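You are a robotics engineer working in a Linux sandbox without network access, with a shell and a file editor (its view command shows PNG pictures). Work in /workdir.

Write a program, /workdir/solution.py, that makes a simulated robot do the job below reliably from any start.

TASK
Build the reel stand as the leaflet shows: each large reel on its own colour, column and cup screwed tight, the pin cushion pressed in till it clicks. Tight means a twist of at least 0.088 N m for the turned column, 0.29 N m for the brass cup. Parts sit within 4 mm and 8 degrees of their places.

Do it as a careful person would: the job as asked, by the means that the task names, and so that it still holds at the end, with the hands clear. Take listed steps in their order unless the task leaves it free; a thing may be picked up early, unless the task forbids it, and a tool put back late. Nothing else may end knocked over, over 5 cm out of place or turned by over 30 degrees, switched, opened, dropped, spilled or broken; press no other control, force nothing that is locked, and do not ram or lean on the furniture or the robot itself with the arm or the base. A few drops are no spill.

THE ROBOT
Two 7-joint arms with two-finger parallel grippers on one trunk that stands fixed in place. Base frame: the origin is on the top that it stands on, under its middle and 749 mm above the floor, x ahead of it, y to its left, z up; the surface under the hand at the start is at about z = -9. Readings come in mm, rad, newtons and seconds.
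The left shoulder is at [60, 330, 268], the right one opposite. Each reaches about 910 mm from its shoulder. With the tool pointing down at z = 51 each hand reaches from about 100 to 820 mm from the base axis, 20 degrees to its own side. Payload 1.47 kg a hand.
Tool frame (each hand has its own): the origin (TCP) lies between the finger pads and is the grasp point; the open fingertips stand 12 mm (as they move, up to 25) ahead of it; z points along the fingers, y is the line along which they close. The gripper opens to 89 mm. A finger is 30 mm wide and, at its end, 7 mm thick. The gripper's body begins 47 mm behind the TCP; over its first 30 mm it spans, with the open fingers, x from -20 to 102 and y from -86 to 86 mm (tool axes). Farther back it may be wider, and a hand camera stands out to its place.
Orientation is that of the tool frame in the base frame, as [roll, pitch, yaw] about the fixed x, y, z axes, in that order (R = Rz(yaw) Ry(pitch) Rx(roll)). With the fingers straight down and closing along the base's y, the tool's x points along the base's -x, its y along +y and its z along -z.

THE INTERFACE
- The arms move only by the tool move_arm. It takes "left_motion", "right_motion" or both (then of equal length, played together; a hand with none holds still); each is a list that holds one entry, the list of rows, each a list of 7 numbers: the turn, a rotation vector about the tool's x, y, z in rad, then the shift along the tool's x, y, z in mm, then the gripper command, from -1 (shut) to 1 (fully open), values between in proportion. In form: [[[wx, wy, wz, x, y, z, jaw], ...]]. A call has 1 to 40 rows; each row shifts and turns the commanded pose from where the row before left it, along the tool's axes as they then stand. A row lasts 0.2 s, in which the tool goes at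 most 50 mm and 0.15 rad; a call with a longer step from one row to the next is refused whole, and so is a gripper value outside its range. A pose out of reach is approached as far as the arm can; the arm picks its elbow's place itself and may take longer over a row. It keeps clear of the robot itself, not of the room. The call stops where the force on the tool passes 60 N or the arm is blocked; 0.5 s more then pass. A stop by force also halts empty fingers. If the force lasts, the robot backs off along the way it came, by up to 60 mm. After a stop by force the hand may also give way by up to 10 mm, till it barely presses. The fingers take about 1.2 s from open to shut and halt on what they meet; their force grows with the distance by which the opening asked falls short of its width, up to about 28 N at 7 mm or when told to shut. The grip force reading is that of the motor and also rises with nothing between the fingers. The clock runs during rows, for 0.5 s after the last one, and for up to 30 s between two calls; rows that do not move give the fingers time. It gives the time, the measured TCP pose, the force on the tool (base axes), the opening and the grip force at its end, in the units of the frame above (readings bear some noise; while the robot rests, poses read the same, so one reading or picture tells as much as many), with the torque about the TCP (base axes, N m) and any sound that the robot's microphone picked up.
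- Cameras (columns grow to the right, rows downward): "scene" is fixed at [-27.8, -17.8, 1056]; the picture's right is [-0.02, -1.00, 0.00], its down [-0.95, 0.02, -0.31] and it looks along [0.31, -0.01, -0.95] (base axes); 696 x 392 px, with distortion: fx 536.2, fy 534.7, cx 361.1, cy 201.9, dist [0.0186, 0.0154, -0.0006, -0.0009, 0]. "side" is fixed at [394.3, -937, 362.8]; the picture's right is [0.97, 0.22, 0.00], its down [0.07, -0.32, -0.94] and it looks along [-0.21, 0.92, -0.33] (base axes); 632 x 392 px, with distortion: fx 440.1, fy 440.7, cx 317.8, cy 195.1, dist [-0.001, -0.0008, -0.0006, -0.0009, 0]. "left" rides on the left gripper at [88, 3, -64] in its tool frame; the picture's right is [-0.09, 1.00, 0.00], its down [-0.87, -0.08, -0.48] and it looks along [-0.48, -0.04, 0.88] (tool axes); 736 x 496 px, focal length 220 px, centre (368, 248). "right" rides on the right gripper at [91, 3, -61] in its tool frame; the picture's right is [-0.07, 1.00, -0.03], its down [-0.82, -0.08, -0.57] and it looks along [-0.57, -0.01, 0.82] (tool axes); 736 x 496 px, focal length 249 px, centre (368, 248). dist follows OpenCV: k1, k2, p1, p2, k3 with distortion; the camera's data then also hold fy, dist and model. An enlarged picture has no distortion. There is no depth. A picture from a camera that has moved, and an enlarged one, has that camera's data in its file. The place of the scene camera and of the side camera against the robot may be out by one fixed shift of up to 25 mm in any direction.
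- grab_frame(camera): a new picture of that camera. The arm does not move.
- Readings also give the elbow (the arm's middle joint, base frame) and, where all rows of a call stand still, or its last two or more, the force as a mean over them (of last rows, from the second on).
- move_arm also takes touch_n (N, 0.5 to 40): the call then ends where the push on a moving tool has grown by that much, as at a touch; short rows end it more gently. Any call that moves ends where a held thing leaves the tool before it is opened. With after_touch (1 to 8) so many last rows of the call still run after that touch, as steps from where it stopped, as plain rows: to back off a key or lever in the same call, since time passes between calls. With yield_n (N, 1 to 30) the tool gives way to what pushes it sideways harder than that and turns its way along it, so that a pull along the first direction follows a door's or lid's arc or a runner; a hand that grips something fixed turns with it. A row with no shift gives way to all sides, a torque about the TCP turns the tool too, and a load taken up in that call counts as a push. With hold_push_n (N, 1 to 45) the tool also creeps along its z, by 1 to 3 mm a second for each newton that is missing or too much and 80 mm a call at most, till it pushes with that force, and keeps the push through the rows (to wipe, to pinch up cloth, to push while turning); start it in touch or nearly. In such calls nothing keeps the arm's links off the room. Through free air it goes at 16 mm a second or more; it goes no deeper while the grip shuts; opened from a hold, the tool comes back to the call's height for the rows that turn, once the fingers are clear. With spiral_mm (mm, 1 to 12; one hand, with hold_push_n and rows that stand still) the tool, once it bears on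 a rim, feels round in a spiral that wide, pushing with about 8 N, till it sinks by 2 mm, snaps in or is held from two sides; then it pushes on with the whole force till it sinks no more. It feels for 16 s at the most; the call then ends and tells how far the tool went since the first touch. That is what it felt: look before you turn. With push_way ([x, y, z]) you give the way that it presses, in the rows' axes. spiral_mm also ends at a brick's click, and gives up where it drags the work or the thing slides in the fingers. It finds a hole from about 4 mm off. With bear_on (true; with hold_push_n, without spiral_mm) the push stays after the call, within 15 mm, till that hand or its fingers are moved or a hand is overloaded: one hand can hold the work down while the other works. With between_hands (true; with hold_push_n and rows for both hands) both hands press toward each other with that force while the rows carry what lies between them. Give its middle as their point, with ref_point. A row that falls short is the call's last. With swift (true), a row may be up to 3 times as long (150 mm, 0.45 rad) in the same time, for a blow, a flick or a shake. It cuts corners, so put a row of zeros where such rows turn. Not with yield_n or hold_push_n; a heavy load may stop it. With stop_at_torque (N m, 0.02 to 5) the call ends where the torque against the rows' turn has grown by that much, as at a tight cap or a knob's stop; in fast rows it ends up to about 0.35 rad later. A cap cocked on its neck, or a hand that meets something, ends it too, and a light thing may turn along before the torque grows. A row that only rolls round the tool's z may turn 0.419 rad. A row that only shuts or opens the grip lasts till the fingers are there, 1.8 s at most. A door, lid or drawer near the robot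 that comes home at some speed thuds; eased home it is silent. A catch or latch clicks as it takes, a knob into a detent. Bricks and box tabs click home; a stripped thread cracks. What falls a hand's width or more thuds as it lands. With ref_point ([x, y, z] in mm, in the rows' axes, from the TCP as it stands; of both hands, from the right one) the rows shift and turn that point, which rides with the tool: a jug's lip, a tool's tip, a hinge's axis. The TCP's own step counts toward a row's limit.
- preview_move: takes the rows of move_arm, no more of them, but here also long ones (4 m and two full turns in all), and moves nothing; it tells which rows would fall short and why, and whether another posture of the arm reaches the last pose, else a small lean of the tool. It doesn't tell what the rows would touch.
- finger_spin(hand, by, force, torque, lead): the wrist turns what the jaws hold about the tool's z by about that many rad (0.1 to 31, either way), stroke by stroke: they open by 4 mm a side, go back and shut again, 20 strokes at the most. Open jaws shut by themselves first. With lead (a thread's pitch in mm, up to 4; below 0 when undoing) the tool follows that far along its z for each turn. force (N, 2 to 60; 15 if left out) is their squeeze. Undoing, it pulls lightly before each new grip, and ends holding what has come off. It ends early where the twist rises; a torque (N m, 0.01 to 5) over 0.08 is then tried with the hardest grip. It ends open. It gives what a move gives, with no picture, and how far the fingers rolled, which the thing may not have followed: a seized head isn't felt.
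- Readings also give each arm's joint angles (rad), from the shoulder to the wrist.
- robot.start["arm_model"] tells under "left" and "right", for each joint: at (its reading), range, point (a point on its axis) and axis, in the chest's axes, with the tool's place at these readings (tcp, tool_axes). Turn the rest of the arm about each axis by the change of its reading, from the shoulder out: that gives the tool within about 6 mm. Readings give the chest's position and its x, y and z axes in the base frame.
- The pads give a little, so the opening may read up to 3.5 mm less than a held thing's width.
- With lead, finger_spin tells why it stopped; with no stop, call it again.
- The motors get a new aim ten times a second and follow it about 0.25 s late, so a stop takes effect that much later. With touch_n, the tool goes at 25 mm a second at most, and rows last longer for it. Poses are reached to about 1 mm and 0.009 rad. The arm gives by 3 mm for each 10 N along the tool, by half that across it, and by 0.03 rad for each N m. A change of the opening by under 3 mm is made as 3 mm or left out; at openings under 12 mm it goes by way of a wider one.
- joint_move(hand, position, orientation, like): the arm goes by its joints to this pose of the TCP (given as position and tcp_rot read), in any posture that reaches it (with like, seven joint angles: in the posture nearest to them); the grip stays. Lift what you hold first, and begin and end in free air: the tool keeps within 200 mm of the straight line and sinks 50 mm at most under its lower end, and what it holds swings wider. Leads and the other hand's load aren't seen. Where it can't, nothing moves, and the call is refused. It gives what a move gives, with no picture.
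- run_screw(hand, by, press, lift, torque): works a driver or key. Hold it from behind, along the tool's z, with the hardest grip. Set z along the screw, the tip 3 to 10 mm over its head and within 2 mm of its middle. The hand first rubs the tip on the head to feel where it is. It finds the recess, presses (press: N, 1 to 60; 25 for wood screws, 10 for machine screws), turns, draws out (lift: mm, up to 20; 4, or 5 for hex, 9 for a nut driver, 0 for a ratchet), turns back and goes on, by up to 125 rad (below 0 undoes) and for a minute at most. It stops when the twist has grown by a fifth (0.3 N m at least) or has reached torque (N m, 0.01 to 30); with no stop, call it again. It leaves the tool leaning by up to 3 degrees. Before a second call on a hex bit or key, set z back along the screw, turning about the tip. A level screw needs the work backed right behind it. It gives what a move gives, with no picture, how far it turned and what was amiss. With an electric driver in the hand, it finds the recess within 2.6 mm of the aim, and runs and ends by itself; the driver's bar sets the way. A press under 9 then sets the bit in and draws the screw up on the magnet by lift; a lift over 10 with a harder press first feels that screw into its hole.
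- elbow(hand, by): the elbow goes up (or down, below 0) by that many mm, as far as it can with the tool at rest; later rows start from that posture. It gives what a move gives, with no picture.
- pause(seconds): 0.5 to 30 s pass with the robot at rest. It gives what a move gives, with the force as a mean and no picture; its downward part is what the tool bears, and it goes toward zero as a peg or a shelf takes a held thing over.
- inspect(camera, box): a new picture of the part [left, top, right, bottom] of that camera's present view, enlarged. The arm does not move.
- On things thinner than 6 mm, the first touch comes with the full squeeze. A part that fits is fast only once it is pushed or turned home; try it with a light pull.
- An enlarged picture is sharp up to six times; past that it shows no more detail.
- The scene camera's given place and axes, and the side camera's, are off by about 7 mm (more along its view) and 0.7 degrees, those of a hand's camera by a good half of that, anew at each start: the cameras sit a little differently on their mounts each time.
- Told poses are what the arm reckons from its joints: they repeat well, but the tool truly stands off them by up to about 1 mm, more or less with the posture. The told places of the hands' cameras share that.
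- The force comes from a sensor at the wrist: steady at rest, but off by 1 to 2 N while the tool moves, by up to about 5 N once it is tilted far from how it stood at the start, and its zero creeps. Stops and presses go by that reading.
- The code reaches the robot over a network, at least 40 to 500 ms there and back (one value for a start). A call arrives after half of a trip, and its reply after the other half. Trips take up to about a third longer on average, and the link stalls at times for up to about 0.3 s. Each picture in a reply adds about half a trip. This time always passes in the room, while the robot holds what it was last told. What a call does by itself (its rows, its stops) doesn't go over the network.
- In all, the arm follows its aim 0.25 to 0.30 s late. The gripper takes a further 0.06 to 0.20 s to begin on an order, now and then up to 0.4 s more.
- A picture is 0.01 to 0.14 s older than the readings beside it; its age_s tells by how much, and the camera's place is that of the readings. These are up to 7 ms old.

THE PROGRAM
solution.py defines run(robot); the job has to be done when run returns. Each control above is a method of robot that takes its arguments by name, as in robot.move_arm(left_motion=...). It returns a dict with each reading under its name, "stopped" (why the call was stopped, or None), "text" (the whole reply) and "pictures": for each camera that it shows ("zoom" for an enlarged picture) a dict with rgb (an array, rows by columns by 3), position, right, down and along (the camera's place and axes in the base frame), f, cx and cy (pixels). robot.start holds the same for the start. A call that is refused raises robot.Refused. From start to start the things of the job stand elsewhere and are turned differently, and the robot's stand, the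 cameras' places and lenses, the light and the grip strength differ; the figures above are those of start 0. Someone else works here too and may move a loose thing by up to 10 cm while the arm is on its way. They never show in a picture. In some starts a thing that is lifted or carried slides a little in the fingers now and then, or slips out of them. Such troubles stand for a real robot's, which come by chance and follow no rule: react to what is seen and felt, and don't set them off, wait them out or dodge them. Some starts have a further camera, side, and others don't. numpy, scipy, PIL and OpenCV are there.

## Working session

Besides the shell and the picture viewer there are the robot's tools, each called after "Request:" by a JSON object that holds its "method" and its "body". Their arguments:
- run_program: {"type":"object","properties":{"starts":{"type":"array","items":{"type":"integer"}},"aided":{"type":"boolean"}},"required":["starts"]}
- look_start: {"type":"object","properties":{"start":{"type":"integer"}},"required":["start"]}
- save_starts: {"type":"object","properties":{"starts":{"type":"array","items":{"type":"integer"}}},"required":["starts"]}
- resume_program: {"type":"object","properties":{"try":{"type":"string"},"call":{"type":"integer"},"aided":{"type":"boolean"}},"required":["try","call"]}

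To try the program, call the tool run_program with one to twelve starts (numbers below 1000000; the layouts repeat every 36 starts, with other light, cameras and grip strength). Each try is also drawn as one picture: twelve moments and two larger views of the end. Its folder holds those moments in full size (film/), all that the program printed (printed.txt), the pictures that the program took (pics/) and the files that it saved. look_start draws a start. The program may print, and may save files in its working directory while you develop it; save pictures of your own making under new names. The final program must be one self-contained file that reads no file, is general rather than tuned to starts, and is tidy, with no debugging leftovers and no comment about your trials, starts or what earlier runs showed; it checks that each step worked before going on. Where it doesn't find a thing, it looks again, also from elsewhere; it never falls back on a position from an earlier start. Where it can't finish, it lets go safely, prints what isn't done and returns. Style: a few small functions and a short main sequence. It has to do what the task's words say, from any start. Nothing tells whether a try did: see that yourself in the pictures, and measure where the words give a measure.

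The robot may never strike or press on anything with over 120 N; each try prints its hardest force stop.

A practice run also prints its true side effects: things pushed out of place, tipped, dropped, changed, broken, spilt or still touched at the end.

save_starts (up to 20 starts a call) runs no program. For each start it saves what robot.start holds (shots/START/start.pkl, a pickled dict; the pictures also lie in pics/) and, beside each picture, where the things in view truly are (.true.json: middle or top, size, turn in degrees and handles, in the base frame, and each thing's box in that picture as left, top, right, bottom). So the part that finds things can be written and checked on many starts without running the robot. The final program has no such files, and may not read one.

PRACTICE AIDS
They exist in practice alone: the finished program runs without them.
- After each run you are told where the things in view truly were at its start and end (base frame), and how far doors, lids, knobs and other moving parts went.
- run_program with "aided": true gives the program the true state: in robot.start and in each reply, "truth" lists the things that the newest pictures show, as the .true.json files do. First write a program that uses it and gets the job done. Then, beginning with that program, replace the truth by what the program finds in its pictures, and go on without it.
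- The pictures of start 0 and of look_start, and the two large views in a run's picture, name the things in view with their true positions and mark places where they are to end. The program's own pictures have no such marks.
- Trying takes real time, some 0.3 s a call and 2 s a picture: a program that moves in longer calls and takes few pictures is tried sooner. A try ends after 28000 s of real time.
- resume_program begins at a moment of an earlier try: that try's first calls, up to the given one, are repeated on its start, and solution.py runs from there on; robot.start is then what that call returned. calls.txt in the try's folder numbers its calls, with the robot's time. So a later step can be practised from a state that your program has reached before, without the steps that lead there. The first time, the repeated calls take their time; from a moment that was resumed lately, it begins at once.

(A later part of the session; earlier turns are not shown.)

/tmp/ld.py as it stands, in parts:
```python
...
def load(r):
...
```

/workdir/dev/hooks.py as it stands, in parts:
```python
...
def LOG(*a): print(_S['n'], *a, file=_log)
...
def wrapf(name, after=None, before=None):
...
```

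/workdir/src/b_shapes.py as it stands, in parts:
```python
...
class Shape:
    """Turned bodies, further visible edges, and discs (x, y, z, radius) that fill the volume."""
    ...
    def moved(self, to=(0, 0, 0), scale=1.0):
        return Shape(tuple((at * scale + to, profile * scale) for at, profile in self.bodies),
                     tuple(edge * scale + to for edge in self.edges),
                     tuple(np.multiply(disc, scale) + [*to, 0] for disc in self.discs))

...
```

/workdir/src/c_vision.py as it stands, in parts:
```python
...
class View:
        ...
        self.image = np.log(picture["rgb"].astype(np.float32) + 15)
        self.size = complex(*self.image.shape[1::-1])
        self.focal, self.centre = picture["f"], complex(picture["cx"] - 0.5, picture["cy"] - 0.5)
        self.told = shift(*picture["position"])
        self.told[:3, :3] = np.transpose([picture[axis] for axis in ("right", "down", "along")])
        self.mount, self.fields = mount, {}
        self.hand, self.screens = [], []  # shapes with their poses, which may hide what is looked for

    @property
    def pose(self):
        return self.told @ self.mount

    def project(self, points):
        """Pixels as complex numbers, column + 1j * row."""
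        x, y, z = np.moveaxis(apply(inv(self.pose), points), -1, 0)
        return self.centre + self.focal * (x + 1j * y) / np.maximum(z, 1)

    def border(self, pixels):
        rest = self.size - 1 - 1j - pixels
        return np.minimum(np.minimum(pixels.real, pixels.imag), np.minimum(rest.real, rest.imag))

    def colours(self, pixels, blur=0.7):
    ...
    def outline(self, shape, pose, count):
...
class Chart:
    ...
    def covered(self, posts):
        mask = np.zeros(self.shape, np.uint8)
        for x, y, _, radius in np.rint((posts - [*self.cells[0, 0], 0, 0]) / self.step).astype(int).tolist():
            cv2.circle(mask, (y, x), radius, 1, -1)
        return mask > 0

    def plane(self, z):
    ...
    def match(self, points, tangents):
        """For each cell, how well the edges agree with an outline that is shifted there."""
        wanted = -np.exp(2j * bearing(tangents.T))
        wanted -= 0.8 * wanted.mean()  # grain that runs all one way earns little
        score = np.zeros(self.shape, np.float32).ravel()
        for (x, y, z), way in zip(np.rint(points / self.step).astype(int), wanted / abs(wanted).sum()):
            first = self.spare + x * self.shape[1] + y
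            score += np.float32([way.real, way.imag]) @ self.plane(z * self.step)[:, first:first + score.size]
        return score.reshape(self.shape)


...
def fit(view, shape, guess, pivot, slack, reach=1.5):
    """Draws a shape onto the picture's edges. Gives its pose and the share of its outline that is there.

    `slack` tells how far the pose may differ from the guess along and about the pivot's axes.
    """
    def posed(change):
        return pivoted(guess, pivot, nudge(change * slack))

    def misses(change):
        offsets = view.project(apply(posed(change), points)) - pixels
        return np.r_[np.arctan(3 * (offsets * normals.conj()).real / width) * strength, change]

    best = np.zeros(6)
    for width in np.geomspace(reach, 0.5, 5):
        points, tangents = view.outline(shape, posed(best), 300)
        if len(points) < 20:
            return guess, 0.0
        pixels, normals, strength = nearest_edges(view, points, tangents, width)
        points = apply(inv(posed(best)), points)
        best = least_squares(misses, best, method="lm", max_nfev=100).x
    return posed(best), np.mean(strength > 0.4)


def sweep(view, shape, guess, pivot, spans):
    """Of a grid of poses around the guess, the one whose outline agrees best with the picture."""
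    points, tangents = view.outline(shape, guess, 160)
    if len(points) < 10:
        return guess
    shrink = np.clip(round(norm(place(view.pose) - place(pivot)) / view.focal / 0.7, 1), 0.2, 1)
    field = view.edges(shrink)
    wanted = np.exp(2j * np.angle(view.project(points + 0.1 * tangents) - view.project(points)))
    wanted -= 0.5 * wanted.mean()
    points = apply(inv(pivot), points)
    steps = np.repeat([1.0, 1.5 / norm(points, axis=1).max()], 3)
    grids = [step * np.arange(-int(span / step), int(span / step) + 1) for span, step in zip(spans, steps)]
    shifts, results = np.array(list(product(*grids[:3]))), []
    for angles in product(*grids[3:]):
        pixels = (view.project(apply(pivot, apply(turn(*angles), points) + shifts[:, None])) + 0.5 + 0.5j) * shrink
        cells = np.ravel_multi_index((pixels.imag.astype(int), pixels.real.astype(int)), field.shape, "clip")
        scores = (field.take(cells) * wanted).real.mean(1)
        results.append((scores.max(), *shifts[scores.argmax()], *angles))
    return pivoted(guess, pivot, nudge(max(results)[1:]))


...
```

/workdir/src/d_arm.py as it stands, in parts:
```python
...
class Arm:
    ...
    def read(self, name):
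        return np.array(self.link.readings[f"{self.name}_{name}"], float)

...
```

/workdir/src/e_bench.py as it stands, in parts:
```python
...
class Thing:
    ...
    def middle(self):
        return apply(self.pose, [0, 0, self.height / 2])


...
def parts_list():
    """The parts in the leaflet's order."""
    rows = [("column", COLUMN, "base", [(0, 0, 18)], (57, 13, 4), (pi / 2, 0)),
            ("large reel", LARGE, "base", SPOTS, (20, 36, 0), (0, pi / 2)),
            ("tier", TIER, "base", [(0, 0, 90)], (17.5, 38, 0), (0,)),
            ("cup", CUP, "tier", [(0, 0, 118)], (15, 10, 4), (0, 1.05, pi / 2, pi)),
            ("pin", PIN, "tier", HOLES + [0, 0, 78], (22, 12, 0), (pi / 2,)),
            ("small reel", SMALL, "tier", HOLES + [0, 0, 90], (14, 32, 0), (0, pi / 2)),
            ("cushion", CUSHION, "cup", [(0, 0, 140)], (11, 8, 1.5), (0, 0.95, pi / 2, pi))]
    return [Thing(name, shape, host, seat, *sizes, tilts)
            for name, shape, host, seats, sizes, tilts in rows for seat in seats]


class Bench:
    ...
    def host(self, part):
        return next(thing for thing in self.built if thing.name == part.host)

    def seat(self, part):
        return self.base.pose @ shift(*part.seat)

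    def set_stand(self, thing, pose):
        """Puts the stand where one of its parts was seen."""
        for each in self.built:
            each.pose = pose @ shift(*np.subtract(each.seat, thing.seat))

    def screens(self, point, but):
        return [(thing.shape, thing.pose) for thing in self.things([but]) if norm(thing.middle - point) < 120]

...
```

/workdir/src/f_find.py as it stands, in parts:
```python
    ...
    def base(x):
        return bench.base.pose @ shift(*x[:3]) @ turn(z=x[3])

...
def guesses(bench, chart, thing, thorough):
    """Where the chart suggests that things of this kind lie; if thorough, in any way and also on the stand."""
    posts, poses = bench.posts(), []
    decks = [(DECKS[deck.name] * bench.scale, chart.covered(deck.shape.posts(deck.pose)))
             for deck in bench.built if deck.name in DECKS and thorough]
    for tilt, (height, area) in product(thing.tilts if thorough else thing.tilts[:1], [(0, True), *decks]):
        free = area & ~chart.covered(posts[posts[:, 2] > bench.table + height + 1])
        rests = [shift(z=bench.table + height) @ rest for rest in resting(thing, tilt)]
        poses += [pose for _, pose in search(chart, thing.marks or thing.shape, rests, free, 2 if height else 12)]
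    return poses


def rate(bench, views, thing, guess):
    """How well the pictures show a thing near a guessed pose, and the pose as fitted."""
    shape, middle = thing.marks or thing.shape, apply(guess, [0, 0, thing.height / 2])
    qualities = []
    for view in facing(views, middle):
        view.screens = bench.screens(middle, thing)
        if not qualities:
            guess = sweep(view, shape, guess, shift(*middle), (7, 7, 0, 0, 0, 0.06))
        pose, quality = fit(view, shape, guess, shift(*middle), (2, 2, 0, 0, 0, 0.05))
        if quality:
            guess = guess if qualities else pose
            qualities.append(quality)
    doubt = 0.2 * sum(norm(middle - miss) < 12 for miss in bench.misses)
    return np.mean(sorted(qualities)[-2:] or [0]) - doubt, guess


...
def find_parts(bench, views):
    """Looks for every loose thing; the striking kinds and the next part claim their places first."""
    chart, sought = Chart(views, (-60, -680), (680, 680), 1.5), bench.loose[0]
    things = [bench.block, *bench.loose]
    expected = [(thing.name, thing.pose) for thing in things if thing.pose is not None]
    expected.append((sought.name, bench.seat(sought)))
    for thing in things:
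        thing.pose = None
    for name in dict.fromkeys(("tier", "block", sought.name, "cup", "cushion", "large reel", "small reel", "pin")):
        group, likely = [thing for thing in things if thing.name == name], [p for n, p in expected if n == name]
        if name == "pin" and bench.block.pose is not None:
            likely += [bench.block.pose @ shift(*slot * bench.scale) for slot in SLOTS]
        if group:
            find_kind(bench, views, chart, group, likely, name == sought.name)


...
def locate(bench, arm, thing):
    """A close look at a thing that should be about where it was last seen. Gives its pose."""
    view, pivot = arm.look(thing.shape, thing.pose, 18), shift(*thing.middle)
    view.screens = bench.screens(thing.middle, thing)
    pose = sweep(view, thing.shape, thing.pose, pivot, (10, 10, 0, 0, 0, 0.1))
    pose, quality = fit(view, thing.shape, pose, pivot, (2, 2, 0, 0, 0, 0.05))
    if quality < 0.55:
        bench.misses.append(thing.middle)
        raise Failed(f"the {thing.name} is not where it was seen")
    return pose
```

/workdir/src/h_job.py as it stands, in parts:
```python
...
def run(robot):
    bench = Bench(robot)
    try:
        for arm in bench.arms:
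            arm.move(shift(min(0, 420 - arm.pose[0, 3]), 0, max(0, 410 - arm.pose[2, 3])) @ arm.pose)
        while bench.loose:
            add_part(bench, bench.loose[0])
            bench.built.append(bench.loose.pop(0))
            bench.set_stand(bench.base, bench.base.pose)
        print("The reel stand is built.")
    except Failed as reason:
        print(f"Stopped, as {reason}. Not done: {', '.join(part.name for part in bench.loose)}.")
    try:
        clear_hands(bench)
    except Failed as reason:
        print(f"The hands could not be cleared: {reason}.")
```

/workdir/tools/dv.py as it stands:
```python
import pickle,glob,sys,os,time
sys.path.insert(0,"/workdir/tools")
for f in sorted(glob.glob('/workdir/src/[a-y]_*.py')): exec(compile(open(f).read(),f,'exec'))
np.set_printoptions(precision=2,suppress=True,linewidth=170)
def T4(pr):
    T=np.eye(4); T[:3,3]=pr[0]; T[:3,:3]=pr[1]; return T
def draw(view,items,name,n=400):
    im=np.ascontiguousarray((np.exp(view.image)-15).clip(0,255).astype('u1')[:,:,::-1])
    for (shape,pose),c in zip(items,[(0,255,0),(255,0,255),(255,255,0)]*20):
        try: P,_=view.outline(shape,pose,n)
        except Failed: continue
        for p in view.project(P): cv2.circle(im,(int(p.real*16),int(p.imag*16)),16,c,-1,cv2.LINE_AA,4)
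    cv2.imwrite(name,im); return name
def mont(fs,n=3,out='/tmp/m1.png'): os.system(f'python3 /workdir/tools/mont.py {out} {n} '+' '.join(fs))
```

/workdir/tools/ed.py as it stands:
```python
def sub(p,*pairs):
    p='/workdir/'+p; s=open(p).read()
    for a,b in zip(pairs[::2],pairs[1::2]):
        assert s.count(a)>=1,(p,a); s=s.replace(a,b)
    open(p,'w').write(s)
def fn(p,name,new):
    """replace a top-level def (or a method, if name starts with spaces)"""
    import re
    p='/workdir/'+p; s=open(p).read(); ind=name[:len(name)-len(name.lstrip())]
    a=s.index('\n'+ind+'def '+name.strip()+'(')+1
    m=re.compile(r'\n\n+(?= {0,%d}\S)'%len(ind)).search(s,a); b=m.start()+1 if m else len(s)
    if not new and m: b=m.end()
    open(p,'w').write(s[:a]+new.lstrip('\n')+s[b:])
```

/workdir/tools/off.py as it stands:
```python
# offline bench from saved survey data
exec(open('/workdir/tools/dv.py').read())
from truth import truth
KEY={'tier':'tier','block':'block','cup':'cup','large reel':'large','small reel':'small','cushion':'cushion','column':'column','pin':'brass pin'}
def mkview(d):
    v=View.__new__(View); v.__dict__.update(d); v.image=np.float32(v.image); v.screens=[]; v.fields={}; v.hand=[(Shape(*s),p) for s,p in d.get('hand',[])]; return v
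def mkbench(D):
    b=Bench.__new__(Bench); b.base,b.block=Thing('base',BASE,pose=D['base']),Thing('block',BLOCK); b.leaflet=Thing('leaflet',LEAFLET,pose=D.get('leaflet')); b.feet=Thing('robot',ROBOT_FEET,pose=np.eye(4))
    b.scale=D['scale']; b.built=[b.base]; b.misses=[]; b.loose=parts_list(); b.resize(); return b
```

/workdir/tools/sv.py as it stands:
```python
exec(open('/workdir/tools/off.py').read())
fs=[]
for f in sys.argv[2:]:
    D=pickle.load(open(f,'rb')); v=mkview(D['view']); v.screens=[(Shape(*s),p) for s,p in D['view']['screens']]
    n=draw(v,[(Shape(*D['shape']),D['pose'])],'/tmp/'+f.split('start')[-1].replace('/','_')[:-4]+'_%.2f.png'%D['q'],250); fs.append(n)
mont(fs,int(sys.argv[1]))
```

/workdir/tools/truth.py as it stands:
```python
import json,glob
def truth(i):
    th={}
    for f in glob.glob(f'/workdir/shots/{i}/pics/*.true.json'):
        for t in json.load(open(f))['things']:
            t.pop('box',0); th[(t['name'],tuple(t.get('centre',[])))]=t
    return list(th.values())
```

View /workdir/start0/pics/000_scene.png

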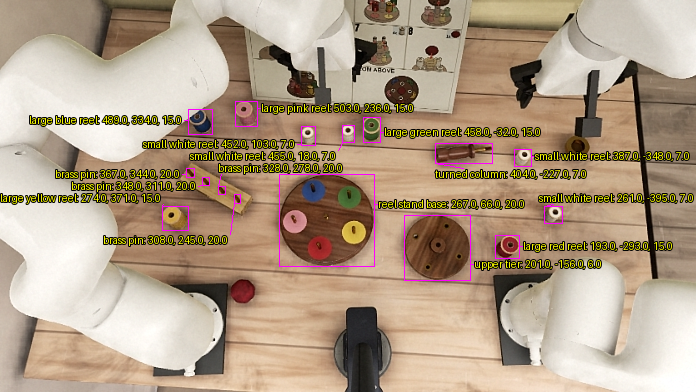

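```bash
cd /workdir && cat > /tmp/t1.py <<'E'
exec(open('/workdir/tools/off.py').read())
o=[]
for f in sorted(glob.glob('runs/019_start3/v*.pkl')):
    if 'hold' in f: continue
    D=pickle.load(open(f,'rb')); v=mkview(D['view']); v.screens=[(Shape(*s),p) for s,p in D['view']['screens']]
    o.append('%s:%d/%.0f'%(f.split('/')[-1][1:7],len(v.outline(Shape(*D['shape']),D['pose'],300)[0]),100*D['q']))
print(' '.join(o))
E
python3 /tmp/t1.py; grep -E 'PART' runs/019_start3/log.txt | tr '\n' ' '
```

```text
0099_l:300/97 0126_l:283/93 0135_l:280/92 0171_l:278/90 0173_s:300/90 0177_l:300/96 0188_l:284/91 0194_l:258/91 0196_s:248/100 0199_l:300/95 0210_l:176/93 0216_l:181/91 0218_s:300/98 0225_l:300/91 0237_l:187/94 0243_l:165/92 0245_s:300/100 0248_l:300/91 0259_l:156/94 0265_l:147/91 0267_s:300/100 0272_l:300/86 0283_l:152/88 0289_l:122/85 0291_s:300/98 0295_l:298/94 0305_l:81/91 0312_l:63/86 0314_s:290/98 0317_l:300/97 0327_l:286/97 0334_l:223/98 0406_l:212/97 0408_s:300/98 0414_l:197/100 0425_l:222/99 0432_l:212/97 0434_s:180/100 0440_l:197/100 0452_l:195/98 0459_l:181/93 0461_s:197/94 0464_l:198/100 0475_l:195/95 0481_l:178/94 0483_s:216/100 0486_l:197/100 0497_l:201/92 0504_l:187/92 0506_s:198/94 0512_l:300/99 0523_l:194/97 0529_l:176/98 0531_s:242/98 0538_l:300/99 0549_l:131/97 0555_l:111/94 0557_s:300/99 0560_l:300/100 0570_l:131/97 0576_l:115/93 0578_s:300/100 0583_l:300/99 0595_l:98/93 0601_l:86/100 0603_s:300/58 0608_l:300/98 0618_l:300/100 0627_l:125/100 0632_l:130/96 0634_s:300/98
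4 PART column t 3.8 cpu 0 173 PART large reel t 286.6 cpu 44 196 PART large reel t 323.2 cpu 48 218 PART large reel t 355.4 cpu 51 245 PART large reel t 398.0 cpu 54 267 PART large reel t 433.5 cpu 58 291 PART tier t 470.5 cpu 61 314 PART cup t 507.6 cpu 63 408 PART pin t 695.4 cpu 67 434 PART pin t 734.6 cpu 70 461 PART pin t 774.9 cpu 73 483 PART pin t 808.7 cpu 76 506 PART small reel t 847.2 cpu 80 531 PART small reel t 885.0 cpu 83 557 PART small reel t 922.5 cpu 86 578 PART small reel t 954.2 cpu 90 603 PART cushion t 991.5 cpu 93 
```

```bash
cd /workdir && python3 - <<'E'
exec(open('/workdir/tools/ed.py').read())
sub('src/c_vision.py','return posed(best), np.mean(strength > 0.4)','return posed(best), np.sum(strength > 0.4) / (len(strength) + 10)')
sub('src/f_find.py','''    doubt = 0.2 * sum(norm(middle - miss) < 12 for miss in bench.misses)
''','''    unusual = abs(guess[2, 2] - np.cos(thing.tilts[0])) > 0.1, middle[2] > bench.table + thing.height / 2 + 5
    doubt = 0.08 * sum(unusual) + 0.2 * sum(norm(middle - miss) < 12 for miss in bench.misses)
''','likely, name == sought.name)','likely, name == sought.name and bench.surveys > 1)')
E
python3 tools/sv.py 3 runs/019_start3/v0601_locate.pkl runs/019_start3/v0603_seated.pkl runs/019_start3/v0578_seated.pkl; grep -A12 '578 PART' runs/019_start3/log.txt; time tools/tf data/sv109.pkl data/sv11[0-6].pkl data/sv118.pkl data/sv119.pkl data/sv120.pkl runs/019_start0/sv1.pkl
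```

```text
578 PART small reel t 954.2 cpu 90
578   grasp small reel right lean 0.00 at [ 414.3 -307.6    5.6]
583    locate small reel r q 0.99 at [ 413.7 -308.1   -9.4] moved [-0.5 -0.5] 0.2
587    took 24.8 of 25.0 off [ 0.4 -0.8 -0.5]
594    hold small reel q 0.97 foot [-0.2 -0.1 -0.1] tilt [-0.  -0.6  0. ] used [0. 0. 0.] TRUE small white  d [-0.1  0.   0.5] tilt 0 x [-0.1  1.   0. ]
595    locate tier r q 0.93 at [309.   -6.9  80.6] moved [ 0.7 -0.7] -0.1
598       r p [311.1, 38.1, 135.1] j7 -0.667 F [0.6, -0.1, 0.4] Tz 0.01 o 24.0   touch
600    inserted [0.4 0.8 0.4]
601    locate tier r q 1.00 at [309.3  -6.6  80.6] moved [0.3 0.3] 4.2
603    seated small reel q 0.58 [-1.3 -0.8  2.3 -0.2] TRUE small white  d [ 3.2 -0.4  0.4] tilt 0
603 PART cushion t 991.5 cpu 93
603   grasp cushion right lean 0.00 at [ 470.9 -377.4    5.6]
608    locate cushion r q 0.98 at [ 472.2 -378.6   -9.4] moved [ 1.4 -1.3] 0.9Traceback (most recent call last):
  File "/workdir/tools/tfind.py", line 24, in <module>
    find_parts(b,V); print(f[-13:-4],'%.0fs'%(time.time()-t0),' | '.join(out),flush=True)
    ~~~~~~~~~~^^^^^
  File "/workdir/src/f_find.py", line 141, in find_parts
    find_kind(bench, views, chart, group, likely, name == sought.name and bench.surveys > 1)
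                                                                          ^^^^^^^^^^^^^
AttributeError: 'Bench' object has no attribute 'surveys'
Traceback (most recent call last):
  File "/workdir/tools/tfind.py", line 24, in <module>
    find_parts(b,V); print(f[-13:-4],'%.0fs'%(time.time()-t0),' | '.join(out),flush=True)
    ~~~~~~~~~~^^^^^
  File "/workdir/src/f_find.py", line 141, in find_parts
    find_kind(bench, views, chart, group, likely, name == sought.name and bench.surveys > 1)
                                                                          ^^^^^^^^^^^^^
AttributeError: 'Bench' object has no attribute 'surveys'
Traceback (most recent call last):
  File "/workdir/tools/tfind.py", line 24, in <module>
    find_parts(b,V); print(f[-13:-4],'%.0fs'%(time.time()-t0),' | '.join(out),flush=True)
    ~~~~~~~~~~^^^^^
  File "/workdir/src/f_find.py", line 141, in find_parts
    find_kind(bench, views, chart, group, likely, name == sought.name and bench.surveys > 1)
                                                                          ^^^^^^^^^^^^^
AttributeError: 'Bench' object has no attribute 'surveys'
Traceback (most recent call last):
  File "/workdir/tools/tfind.py", line 24, in <module>
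    find_parts(b,V); print(f[-13:-4],'%.0fs'%(time.time()-t0),' | '.join(out),flush=True)
    ~~~~~~~~~~^^^^^
  File "/workdir/src/f_find.py", line 141, in find_parts
    find_kind(bench, views, chart, group, likely, name == sought.name and bench.surveys > 1)
                                                                          ^^^^^^^^^^^^^
AttributeError: 'Bench' object has no attribute 'surveys'
Traceback (most recent call last):
  File "/workdir/tools/tfind.py", line 24, in <module>
    find_parts(b,V); print(f[-13:-4],'%.0fs'%(time.time()-t0),' | '.join(out),flush=True)
    ~~~~~~~~~~^^^^^
  File "/workdir/src/f_find.py", line 141, in find_parts
    find_kind(bench, views, chart, group, likely, name == sought.name and bench.surveys > 1)
                                                                          ^^^^^^^^^^^^^
AttributeError: 'Bench' object has no attribute 'surveys'
Traceback (most recent call last):
  File "/workdir/tools/tfind.py", line 24, in <module>
    find_parts(b,V); print(f[-13:-4],'%.0fs'%(time.time()-t0),' | '.join(out),flush=True)
    ~~~~~~~~~~^^^^^
  File "/workdir/src/f_find.py", line 141, in find_parts
    find_kind(bench, views, chart, group, likely, name == sought.name and bench.surveys > 1)
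                                                                          ^^^^^^^^^^^^^
AttributeError: 'Bench' object has no attribute 'surveys'
Traceback (most recent call last):
  File "/workdir/tools/tfind.py", line 24, in <module>
    find_parts(b,V); print(f[-13:-4],'%.0fs'%(time.time()-t0),' | '.join(out),flush=True)
    ~~~~~~~~~~^^^^^
  File "/workdir/src/f_find.py", line 141, in find_parts
    find_kind(bench, views, chart, group, likely, name == sought.name and bench.surveys > 1)
                                                                          ^^^^^^^^^^^^^
AttributeError: 'Bench' object has no attribute 'surveys'
Traceback (most recent call last):
  File "/workdir/tools/tfind.py", line 24, in <module>
    find_parts(b,V); print(f[-13:-4],'%.0fs'%(time.time()-t0),' | '.join(out),flush=True)
    ~~~~~~~~~~^^^^^
  File "/workdir/src/f_find.py", line 141, in find_parts
    find_kind(bench, views, chart, group, likely, name == sought.name and bench.surveys > 1)
                                                                          ^^^^^^^^^^^^^
AttributeError: 'Bench' object has no attribute 'surveys'
Traceback (most recent call last):
  File "/workdir/tools/tfind.py", line 24, in <module>
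    find_parts(b,V); print(f[-13:-4],'%.0fs'%(time.time()-t0),' | '.join(out),flush=True)
    ~~~~~~~~~~^^^^^
  File "/workdir/src/f_find.py", line 141, in find_parts
    find_kind(bench, views, chart, group, likely, name == sought.name and bench.surveys > 1)
                                                                          ^^^^^^^^^^^^^
AttributeError: 'Bench' object has no attribute 'surveys'
Traceback (most recent call last):
  File "/workdir/tools/tfind.py", line 24, in <module>
    find_parts(b,V); print(f[-13:-4],'%.0fs'%(time.time()-t0),' | '.join(out),flush=True)
    ~~~~~~~~~~^^^^^
  File "/workdir/src/f_find.py", line 141, in find_parts
    find_kind(bench, views, chart, group, likely, name == sought.name and bench.surveys > 1)
                                                                          ^^^^^^^^^^^^^
AttributeError: 'Bench' object has no attribute 'surveys'
Traceback (most recent call last):
  File "/workdir/tools/tfind.py", line 24, in <module>
    find_parts(b,V); print(f[-13:-4],'%.0fs'%(time.time()-t0),' | '.join(out),flush=True)
    ~~~~~~~~~~^^^^^
  File "/workdir/src/f_find.py", line 141, in find_parts
    find_kind(bench, views, chart, group, likely, name == sought.name and bench.surveys > 1)
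                                                                          ^^^^^^^^^^^^^
AttributeError: 'Bench' object has no attribute 'surveys'
Traceback (most recent call last):
  File "/workdir/tools/tfind.py", line 24, in <module>
    find_parts(b,V); print(f[-13:-4],'%.0fs'%(time.time()-t0),' | '.join(out),flush=True)
    ~~~~~~~~~~^^^^^
  File "/workdir/src/f_find.py", line 141, in find_parts
    find_kind(bench, views, chart, group, likely, name == sought.name and bench.surveys > 1)
                                                                          ^^^^^^^^^^^^^
AttributeError: 'Bench' object has no attribute 'surveys'

real	1m7.606s
user	2m6.695s
sys	0m3.069s
```

View /tmp/m1.png

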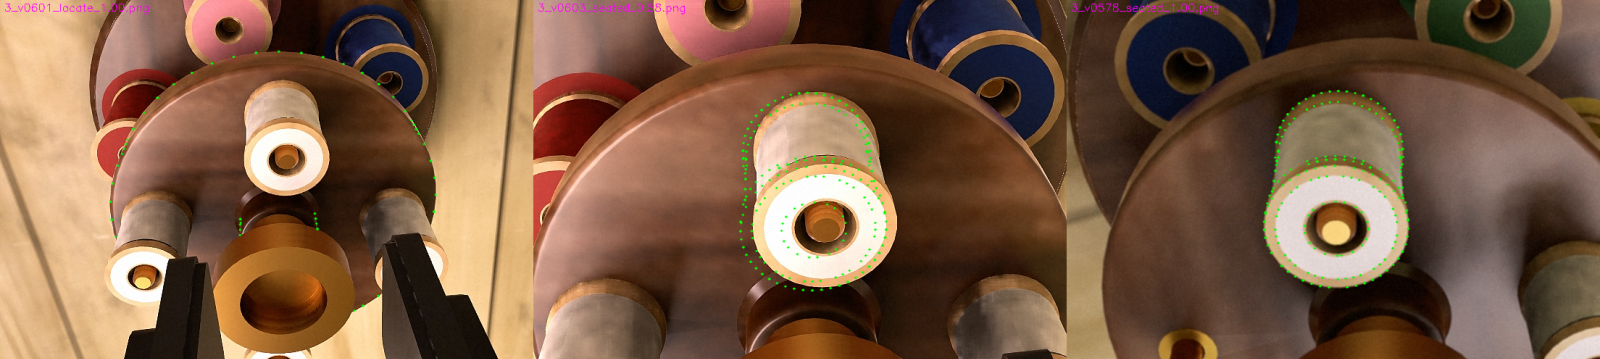

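```bash
cd /workdir && python3 - <<'E'
exec(open('/workdir/tools/ed.py').read())
sub('tools/off.py','b.misses=[];','b.misses=[]; b.surveys=int(os.environ.get("SV",2));')
sub('src/c_vision.py','results.append((scores.max(), *shifts','results.append((scores.max() - 0.02 * norm(angles), *shifts')
sub('src/e_bench.py','''    def screens(self''','''    def tick_off(self):
        """Counts the next part as built. Pins show how the tier is turned once its holes are covered."""
        part = self.loose.pop(0)
        self.built.append(part)
        part.pose, host = self.seat(part), self.host(part)
        if part.name == "pin":
            host.marks = host.looks + part.shape.moved(part.seat - host.seat)

    def screens(self''','''    @property
    def height(self):''','''    @property
    def looks(self):
        return self.marks or self.shape

    @property
    def height(self):''')
sub('src/h_job.py','''            bench.built.append(bench.loose.pop(0))
            bench.set_stand(bench.base, bench.base.pose)
''','''            bench.tick_off()
''')
sub('src/f_find.py','thing.marks or thing.shape','thing.looks','sweep(view, thing.shape, thing.pose','sweep(view, thing.looks, thing.pose','fit(view, thing.shape, pose, pivot','fit(view, thing.looks, pose, pivot')
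E
python3 -c "
import json;d=json.load(open('/workdir/shots/0/pics/000_scene.true.json'));print([t for t in d['things'] if 'tier' in t['name'] or 'base' in t['name']])"
time tools/tf data/sv109.pkl data/sv11[0-6].pkl data/sv118.pkl data/sv119.pkl data/sv120.pkl runs/019_start0/sv1.pkl 2>&1 | tail -20
```

```text
[{'name': 'reel stand base', 'centre': [267.0, 66.0, 20.0], 'size': [192.0, 192.0, 58.0], 'yaw': -102.0, 'tilt': 0, 'foot_top_z': [-9.0, 49.0], 'box': [279, 174, 374, 266]}, {'name': 'upper tier', 'centre': [201.0, -156.0, 6.0], 'size': [130.0, 130.0, 30.0], 'yaw': -28.0, 'tilt': 0, 'foot_top_z': [-9.0, 21.0], 'box': [404, 215, 470, 280]}]
ata/sv109 40s tier 90 > 30 | block 97 > 35 | colum 84L > 49 | cup 94 > 53 | cushi 93 > 51 | large 92 91 87 87 82 > 42 | small 88 84 82 80 > 35 | pin 86 85 85 85 > 75L
ata/sv110 39s tier 95 > 32 | block 96 > 71 | colum 83L > 48L | cup 94 > 53 | cushi 90 > 55 | large 90 90 85 80 71 > 45 | small 89 88 87 78 > 45 | pin 87 86 84 75(434,-474,1)L > 75L
ata/sv111 39s tier 87 > 32 | block 96 > 36 | colum 82L > 68 | cup 95 > 58 | cushi 97 > 60 | large 87 82 80 80 73 > 26 | small 83 81 77 73 > 38 | pin 78(138,-370,-6)L 77 76 76 > 75
ata/sv112 40s tier 94 > 24 | block 96 > 75 | colum 91L > 81 | cup 95 > 74 | cushi 97 > 70 | large 91 82 80 69 64 > 35 | small 81 81 78 68 > 39 | pin 77 77 76(617,-495,-1)L 74 > 73
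ata/sv113 37s tier 90 > 34 | block 97 > 38 | colum 85L > 68 | cup 97 > 59 | cushi 97 > 63 | large 94 93 92 91 90 > 57 | small 88 84 83 71 > 38 | pin 84 84 83 83 > 70L
ata/sv114 40s tier 83 > 32 | block 95 > 77 | colum 75L > 67 | cup 94 > 62 | cushi 97 > 63 | large 91 87 87 78 71 > 39 | small 88 80 79 69 > 42 | pin 76 76 76 74 > 72L
ata/sv115 40s tier 85 > 29 | block 95 > 73 | colum 75L > 62 | cup 89 > 59 | cushi 97 > 57 | large 94 85 82 81 80 > 52 | small 88 80 80 74 > 36 | pin 77 76 76 76 > 69L
ata/sv116 37s tier 92 > 33 | block 96 > 75 | colum 79L > 52 | cup 90 > 55 | cushi 96 > 60 | large 92 87 83 80 79 > 28 | small 81 74 70 67 > 37 | pin 86 86 83 83 > 64L
ata/sv118 39s tier 87 > 27 | block 97 > 74 | colum 86L > 57 | cup 95 > 65 | cushi 97 > 75 | large 93 92 91 88 75 > 43 | small 90 86 85 80 > 46 | pin 87 85 83 83 > 69L
ata/sv119 40s tier 95 > 30 | block 97 > 65 | colum 87(422,-356,42) > 83L | cup 96 > 61 | cushi 97 > 60 | large 96 95 91 80 44(468,325,10) > 35 | small 88 83 82 82 > 46 | pin 86 85 84 84 > 83L
ata/sv120 33s tier 91 > 27 | block 96 > 74 | colum 83L > 74 | cup 95 > 64 | cushi 97 > 53 | large 86 85 84 84 83 > 37 | small 80 78 75 72 > 48 | pin 78 78 78 76 > 75L
tart0/sv1 35s tier 93 > 28 | block 96 > 78 | colum 91(404,-226,7)L > 51(485,336,49) | cup 93 > 59 | cushi 90 > 77 | large 94 93 91 88 85 > 49 | small 86 85 77 75 > 43 | pin 79 79 79 78 > 68L
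real	3m54.808s
user	7m31.526s
sys	0m9.137s
```

```bash
cd /workdir && free -m && cat /sys/fs/cgroup/memory.max 2>/dev/null; export OMP_NUM_THREADS=1 OPENBLAS_NUM_THREADS=1; cat >> tools/tfind.py <<'E'
if os.environ.get('RSS'):
    import resource; print('rss',resource.getrusage(resource.RUSAGE_SELF).ru_maxrss//1024)
E
RSS=1 SV=1 python3 -m cProfile -s cumtime tools/tfind.py data/sv112.pkl | head -32 | cut -c1-170
```

```text
               total        used        free      shared  buff/cache   available
Mem:            3984         329        3488          13         393        3654
Swap:              0           0           0
ata/sv112 35s tier 94 > 24 | block 96 > 75 | colum 91L > 44L | cup 95 > 74 | cushi 97 > 70 | large 91 82 80 69 64 > 35 | small 81 81 78 68 > 39 | pin 77 77 76(617,-495,-1
rss 350
         23087802 function calls (23056145 primitive calls) in 35.424 seconds

   Ordered by: cumulative time

   ncalls  tottime  percall  cumtime  percall filename:lineno(function)
    522/1    0.005    0.000   35.425   35.425 {built-in method builtins.exec}
        1    0.001    0.001   35.425   35.425 tfind.py:1(<module>)
        1    0.000    0.000   32.616   32.616 f_find.py:128(find_parts)
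        8    0.000    0.000   32.612    4.077 tfind.py:4(find_kind)
        8    0.001    0.000   32.602    4.075 f_find.py:117(find_kind)
      101    0.000    0.000   21.114    0.209 tfind.py:3(rate)
      101    0.006    0.000   21.114    0.209 f_find.py:100(rate)
      224    0.020    0.000   18.146    0.081 c_vision.py:114(fit)
        9    0.218    0.024   13.619    1.513 c_vision.py:158(search)
      265    3.751    0.014   12.980    0.049 c_vision.py:85(match)
     1120    0.014    0.000   12.204    0.011 _util.py:684(inner)
     1120    0.067    0.000   12.187    0.011 least_squares.py:266(least_squares)
        8    0.003    0.000   11.381    1.423 f_find.py:88(guesses)
     1120    0.022    0.000   10.955    0.010 least_squares.py:46(call_minpack)
     1120    0.214    0.000   10.186    0.009 {built-in method scipy.optimize._minpack._lmder}
    15391    0.196    0.000    9.706    0.001 _numdiff.py:278(approx_derivative)
    27200    1.106    0.000    9.213    0.000 c_vision.py:71(plane)
    16511    0.022    0.000    9.195    0.001 _differentiable_functions.py:739(jac)
    16511    0.029    0.000    9.072    0.001 _differentiable_functions.py:702(_update_jac)
   107864    0.104    0.000    9.070    0.000 _differentiable_functions.py:413(__call__)
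    14271    0.059    0.000    9.021    0.001 _differentiable_functions.py:438(__call__)
   107864    0.057    0.000    8.885    0.000 least_squares.py:262(__call__)
   107864    0.705    0.000    8.828    0.000 c_vision.py:122(misses)
    15391    0.285    0.000    8.764    0.001 _numdiff.py:663(_dense_difference)
    92346    0.187    0.000    8.294    0.000 _numdiff.py:871(__call__)
```

```bash
cd /workdir && python3 - <<'E'
exec(open('/workdir/tools/ed.py').read())
sub('src/c_vision.py','np.rint(points / self.step).astype(int), wanted','np.rint(points / [self.step, self.step, 3]).astype(int), wanted','self.plane(z * self.step)','self.plane(3 * z)')
open('dev/hooks.py','a').write('''
import fcntl
_fp = find_parts
def find_parts(*a):
    try: f = open('/tmp/lock%d' % (os.getpid() % 2), 'a'); fcntl.flock(f, fcntl.LOCK_EX)
    except OSError: f = None
    return _fp(*a)
def a_yaws(r, pre, b, p):
    if 'truth' in b.link.robot.start and p.name in ('column', 'tier', 'cup', 'cushion'):
        _S['n'] += 1
        LOG('   YAWS', [(t['name'][:5], t['centre'], t['yaw']) for t in b.link.robot.grab_frame(camera=min(b.arms, key=lambda a: a.pose[2, 3]).name)['truth'] if 'tier' in t['name'] or 'base' in t['name']])
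wrapf('add_part', a_yaws)
''')
E
export OMP_NUM_THREADS=1 OPENBLAS_NUM_THREADS=1;  RSS=1 SV=1 tools/tf data/sv112.pkl data/sv111.pkl data/sv114.pkl data/sv119.pkl; tools/mk dev/hooks.py
```

```text
ata/sv111 25s tier 87 > 32 | block 96 > 36 | colum 82L > 47L | cup 95 > 58 | cushi 97 > 60 | large 87 81 80 79 72 > 27 | small 83 81 77 73 > 38 | pin 77(138,-370,-6)L 77 77 76 > 75
ata/sv112 27s tier 94 > 26 | block 96 > 75 | colum 88L > 44L | cup 95 > 74 | cushi 97 > 70 | large 91 82 80 74 65 > 37 | small 82 81 78 68 > 39 | pin 84(215,452,-1)L 77 77 76(617,-495,-1)L > 74
ata/sv114 28s tier 83 > 32 | block 95 > 77 | colum 75L > 42L | cup 94 > 62 | cushi 97 > 63 | large 91 87 87 78 71 > 39 | small 88 79 69 69 > 42 | pin 76 76 76 74 > 73L
ata/sv119 25s tier 95 > 30 | block 97 > 65 | colum 84L > 51L | cup 96 > 61 | cushi 97 > 60 | large 96 95 93 91 80 > 48 | small 88 83 82 82 > 45 | pin 86 85 84 84 > 83L
rss 320
rss 320
rss 322
rss 324
1300 /workdir/solution.py
```

```bash
cd /workdir && python3 - <<'E'
exec(open('/workdir/tools/ed.py').read())
sub('src/f_find.py','thing.height / 2 + 5','thing.height / 2 + 10')
sub('src/e_bench.py','(22, 12, 0), (pi / 2,))','(22, 12, 0), (0, pi / 2))')
E
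SV=1 tools/tf data/sv112.pkl data/sv111.pkl; tools/mk dev/hooks.py
```

```text
ata/sv111 25s tier 87 > 32 | block 96 > 36 | colum 82L > 47L | cup 95 > 58 | cushi 97 > 60 | large 87 81 80 79 72 > 27 | small 83 81 77 73 > 38 | pin 93 93 92 91 > 51
ata/sv112 26s tier 94 > 26 | block 96 > 75 | colum 88L > 44L | cup 95 > 74 | cushi 97 > 70 | large 91 82 80 74 65 > 37 | small 82 81 78 68 > 39 | pin 93 93 90 89 > 62
1300 /workdir/solution.py
```

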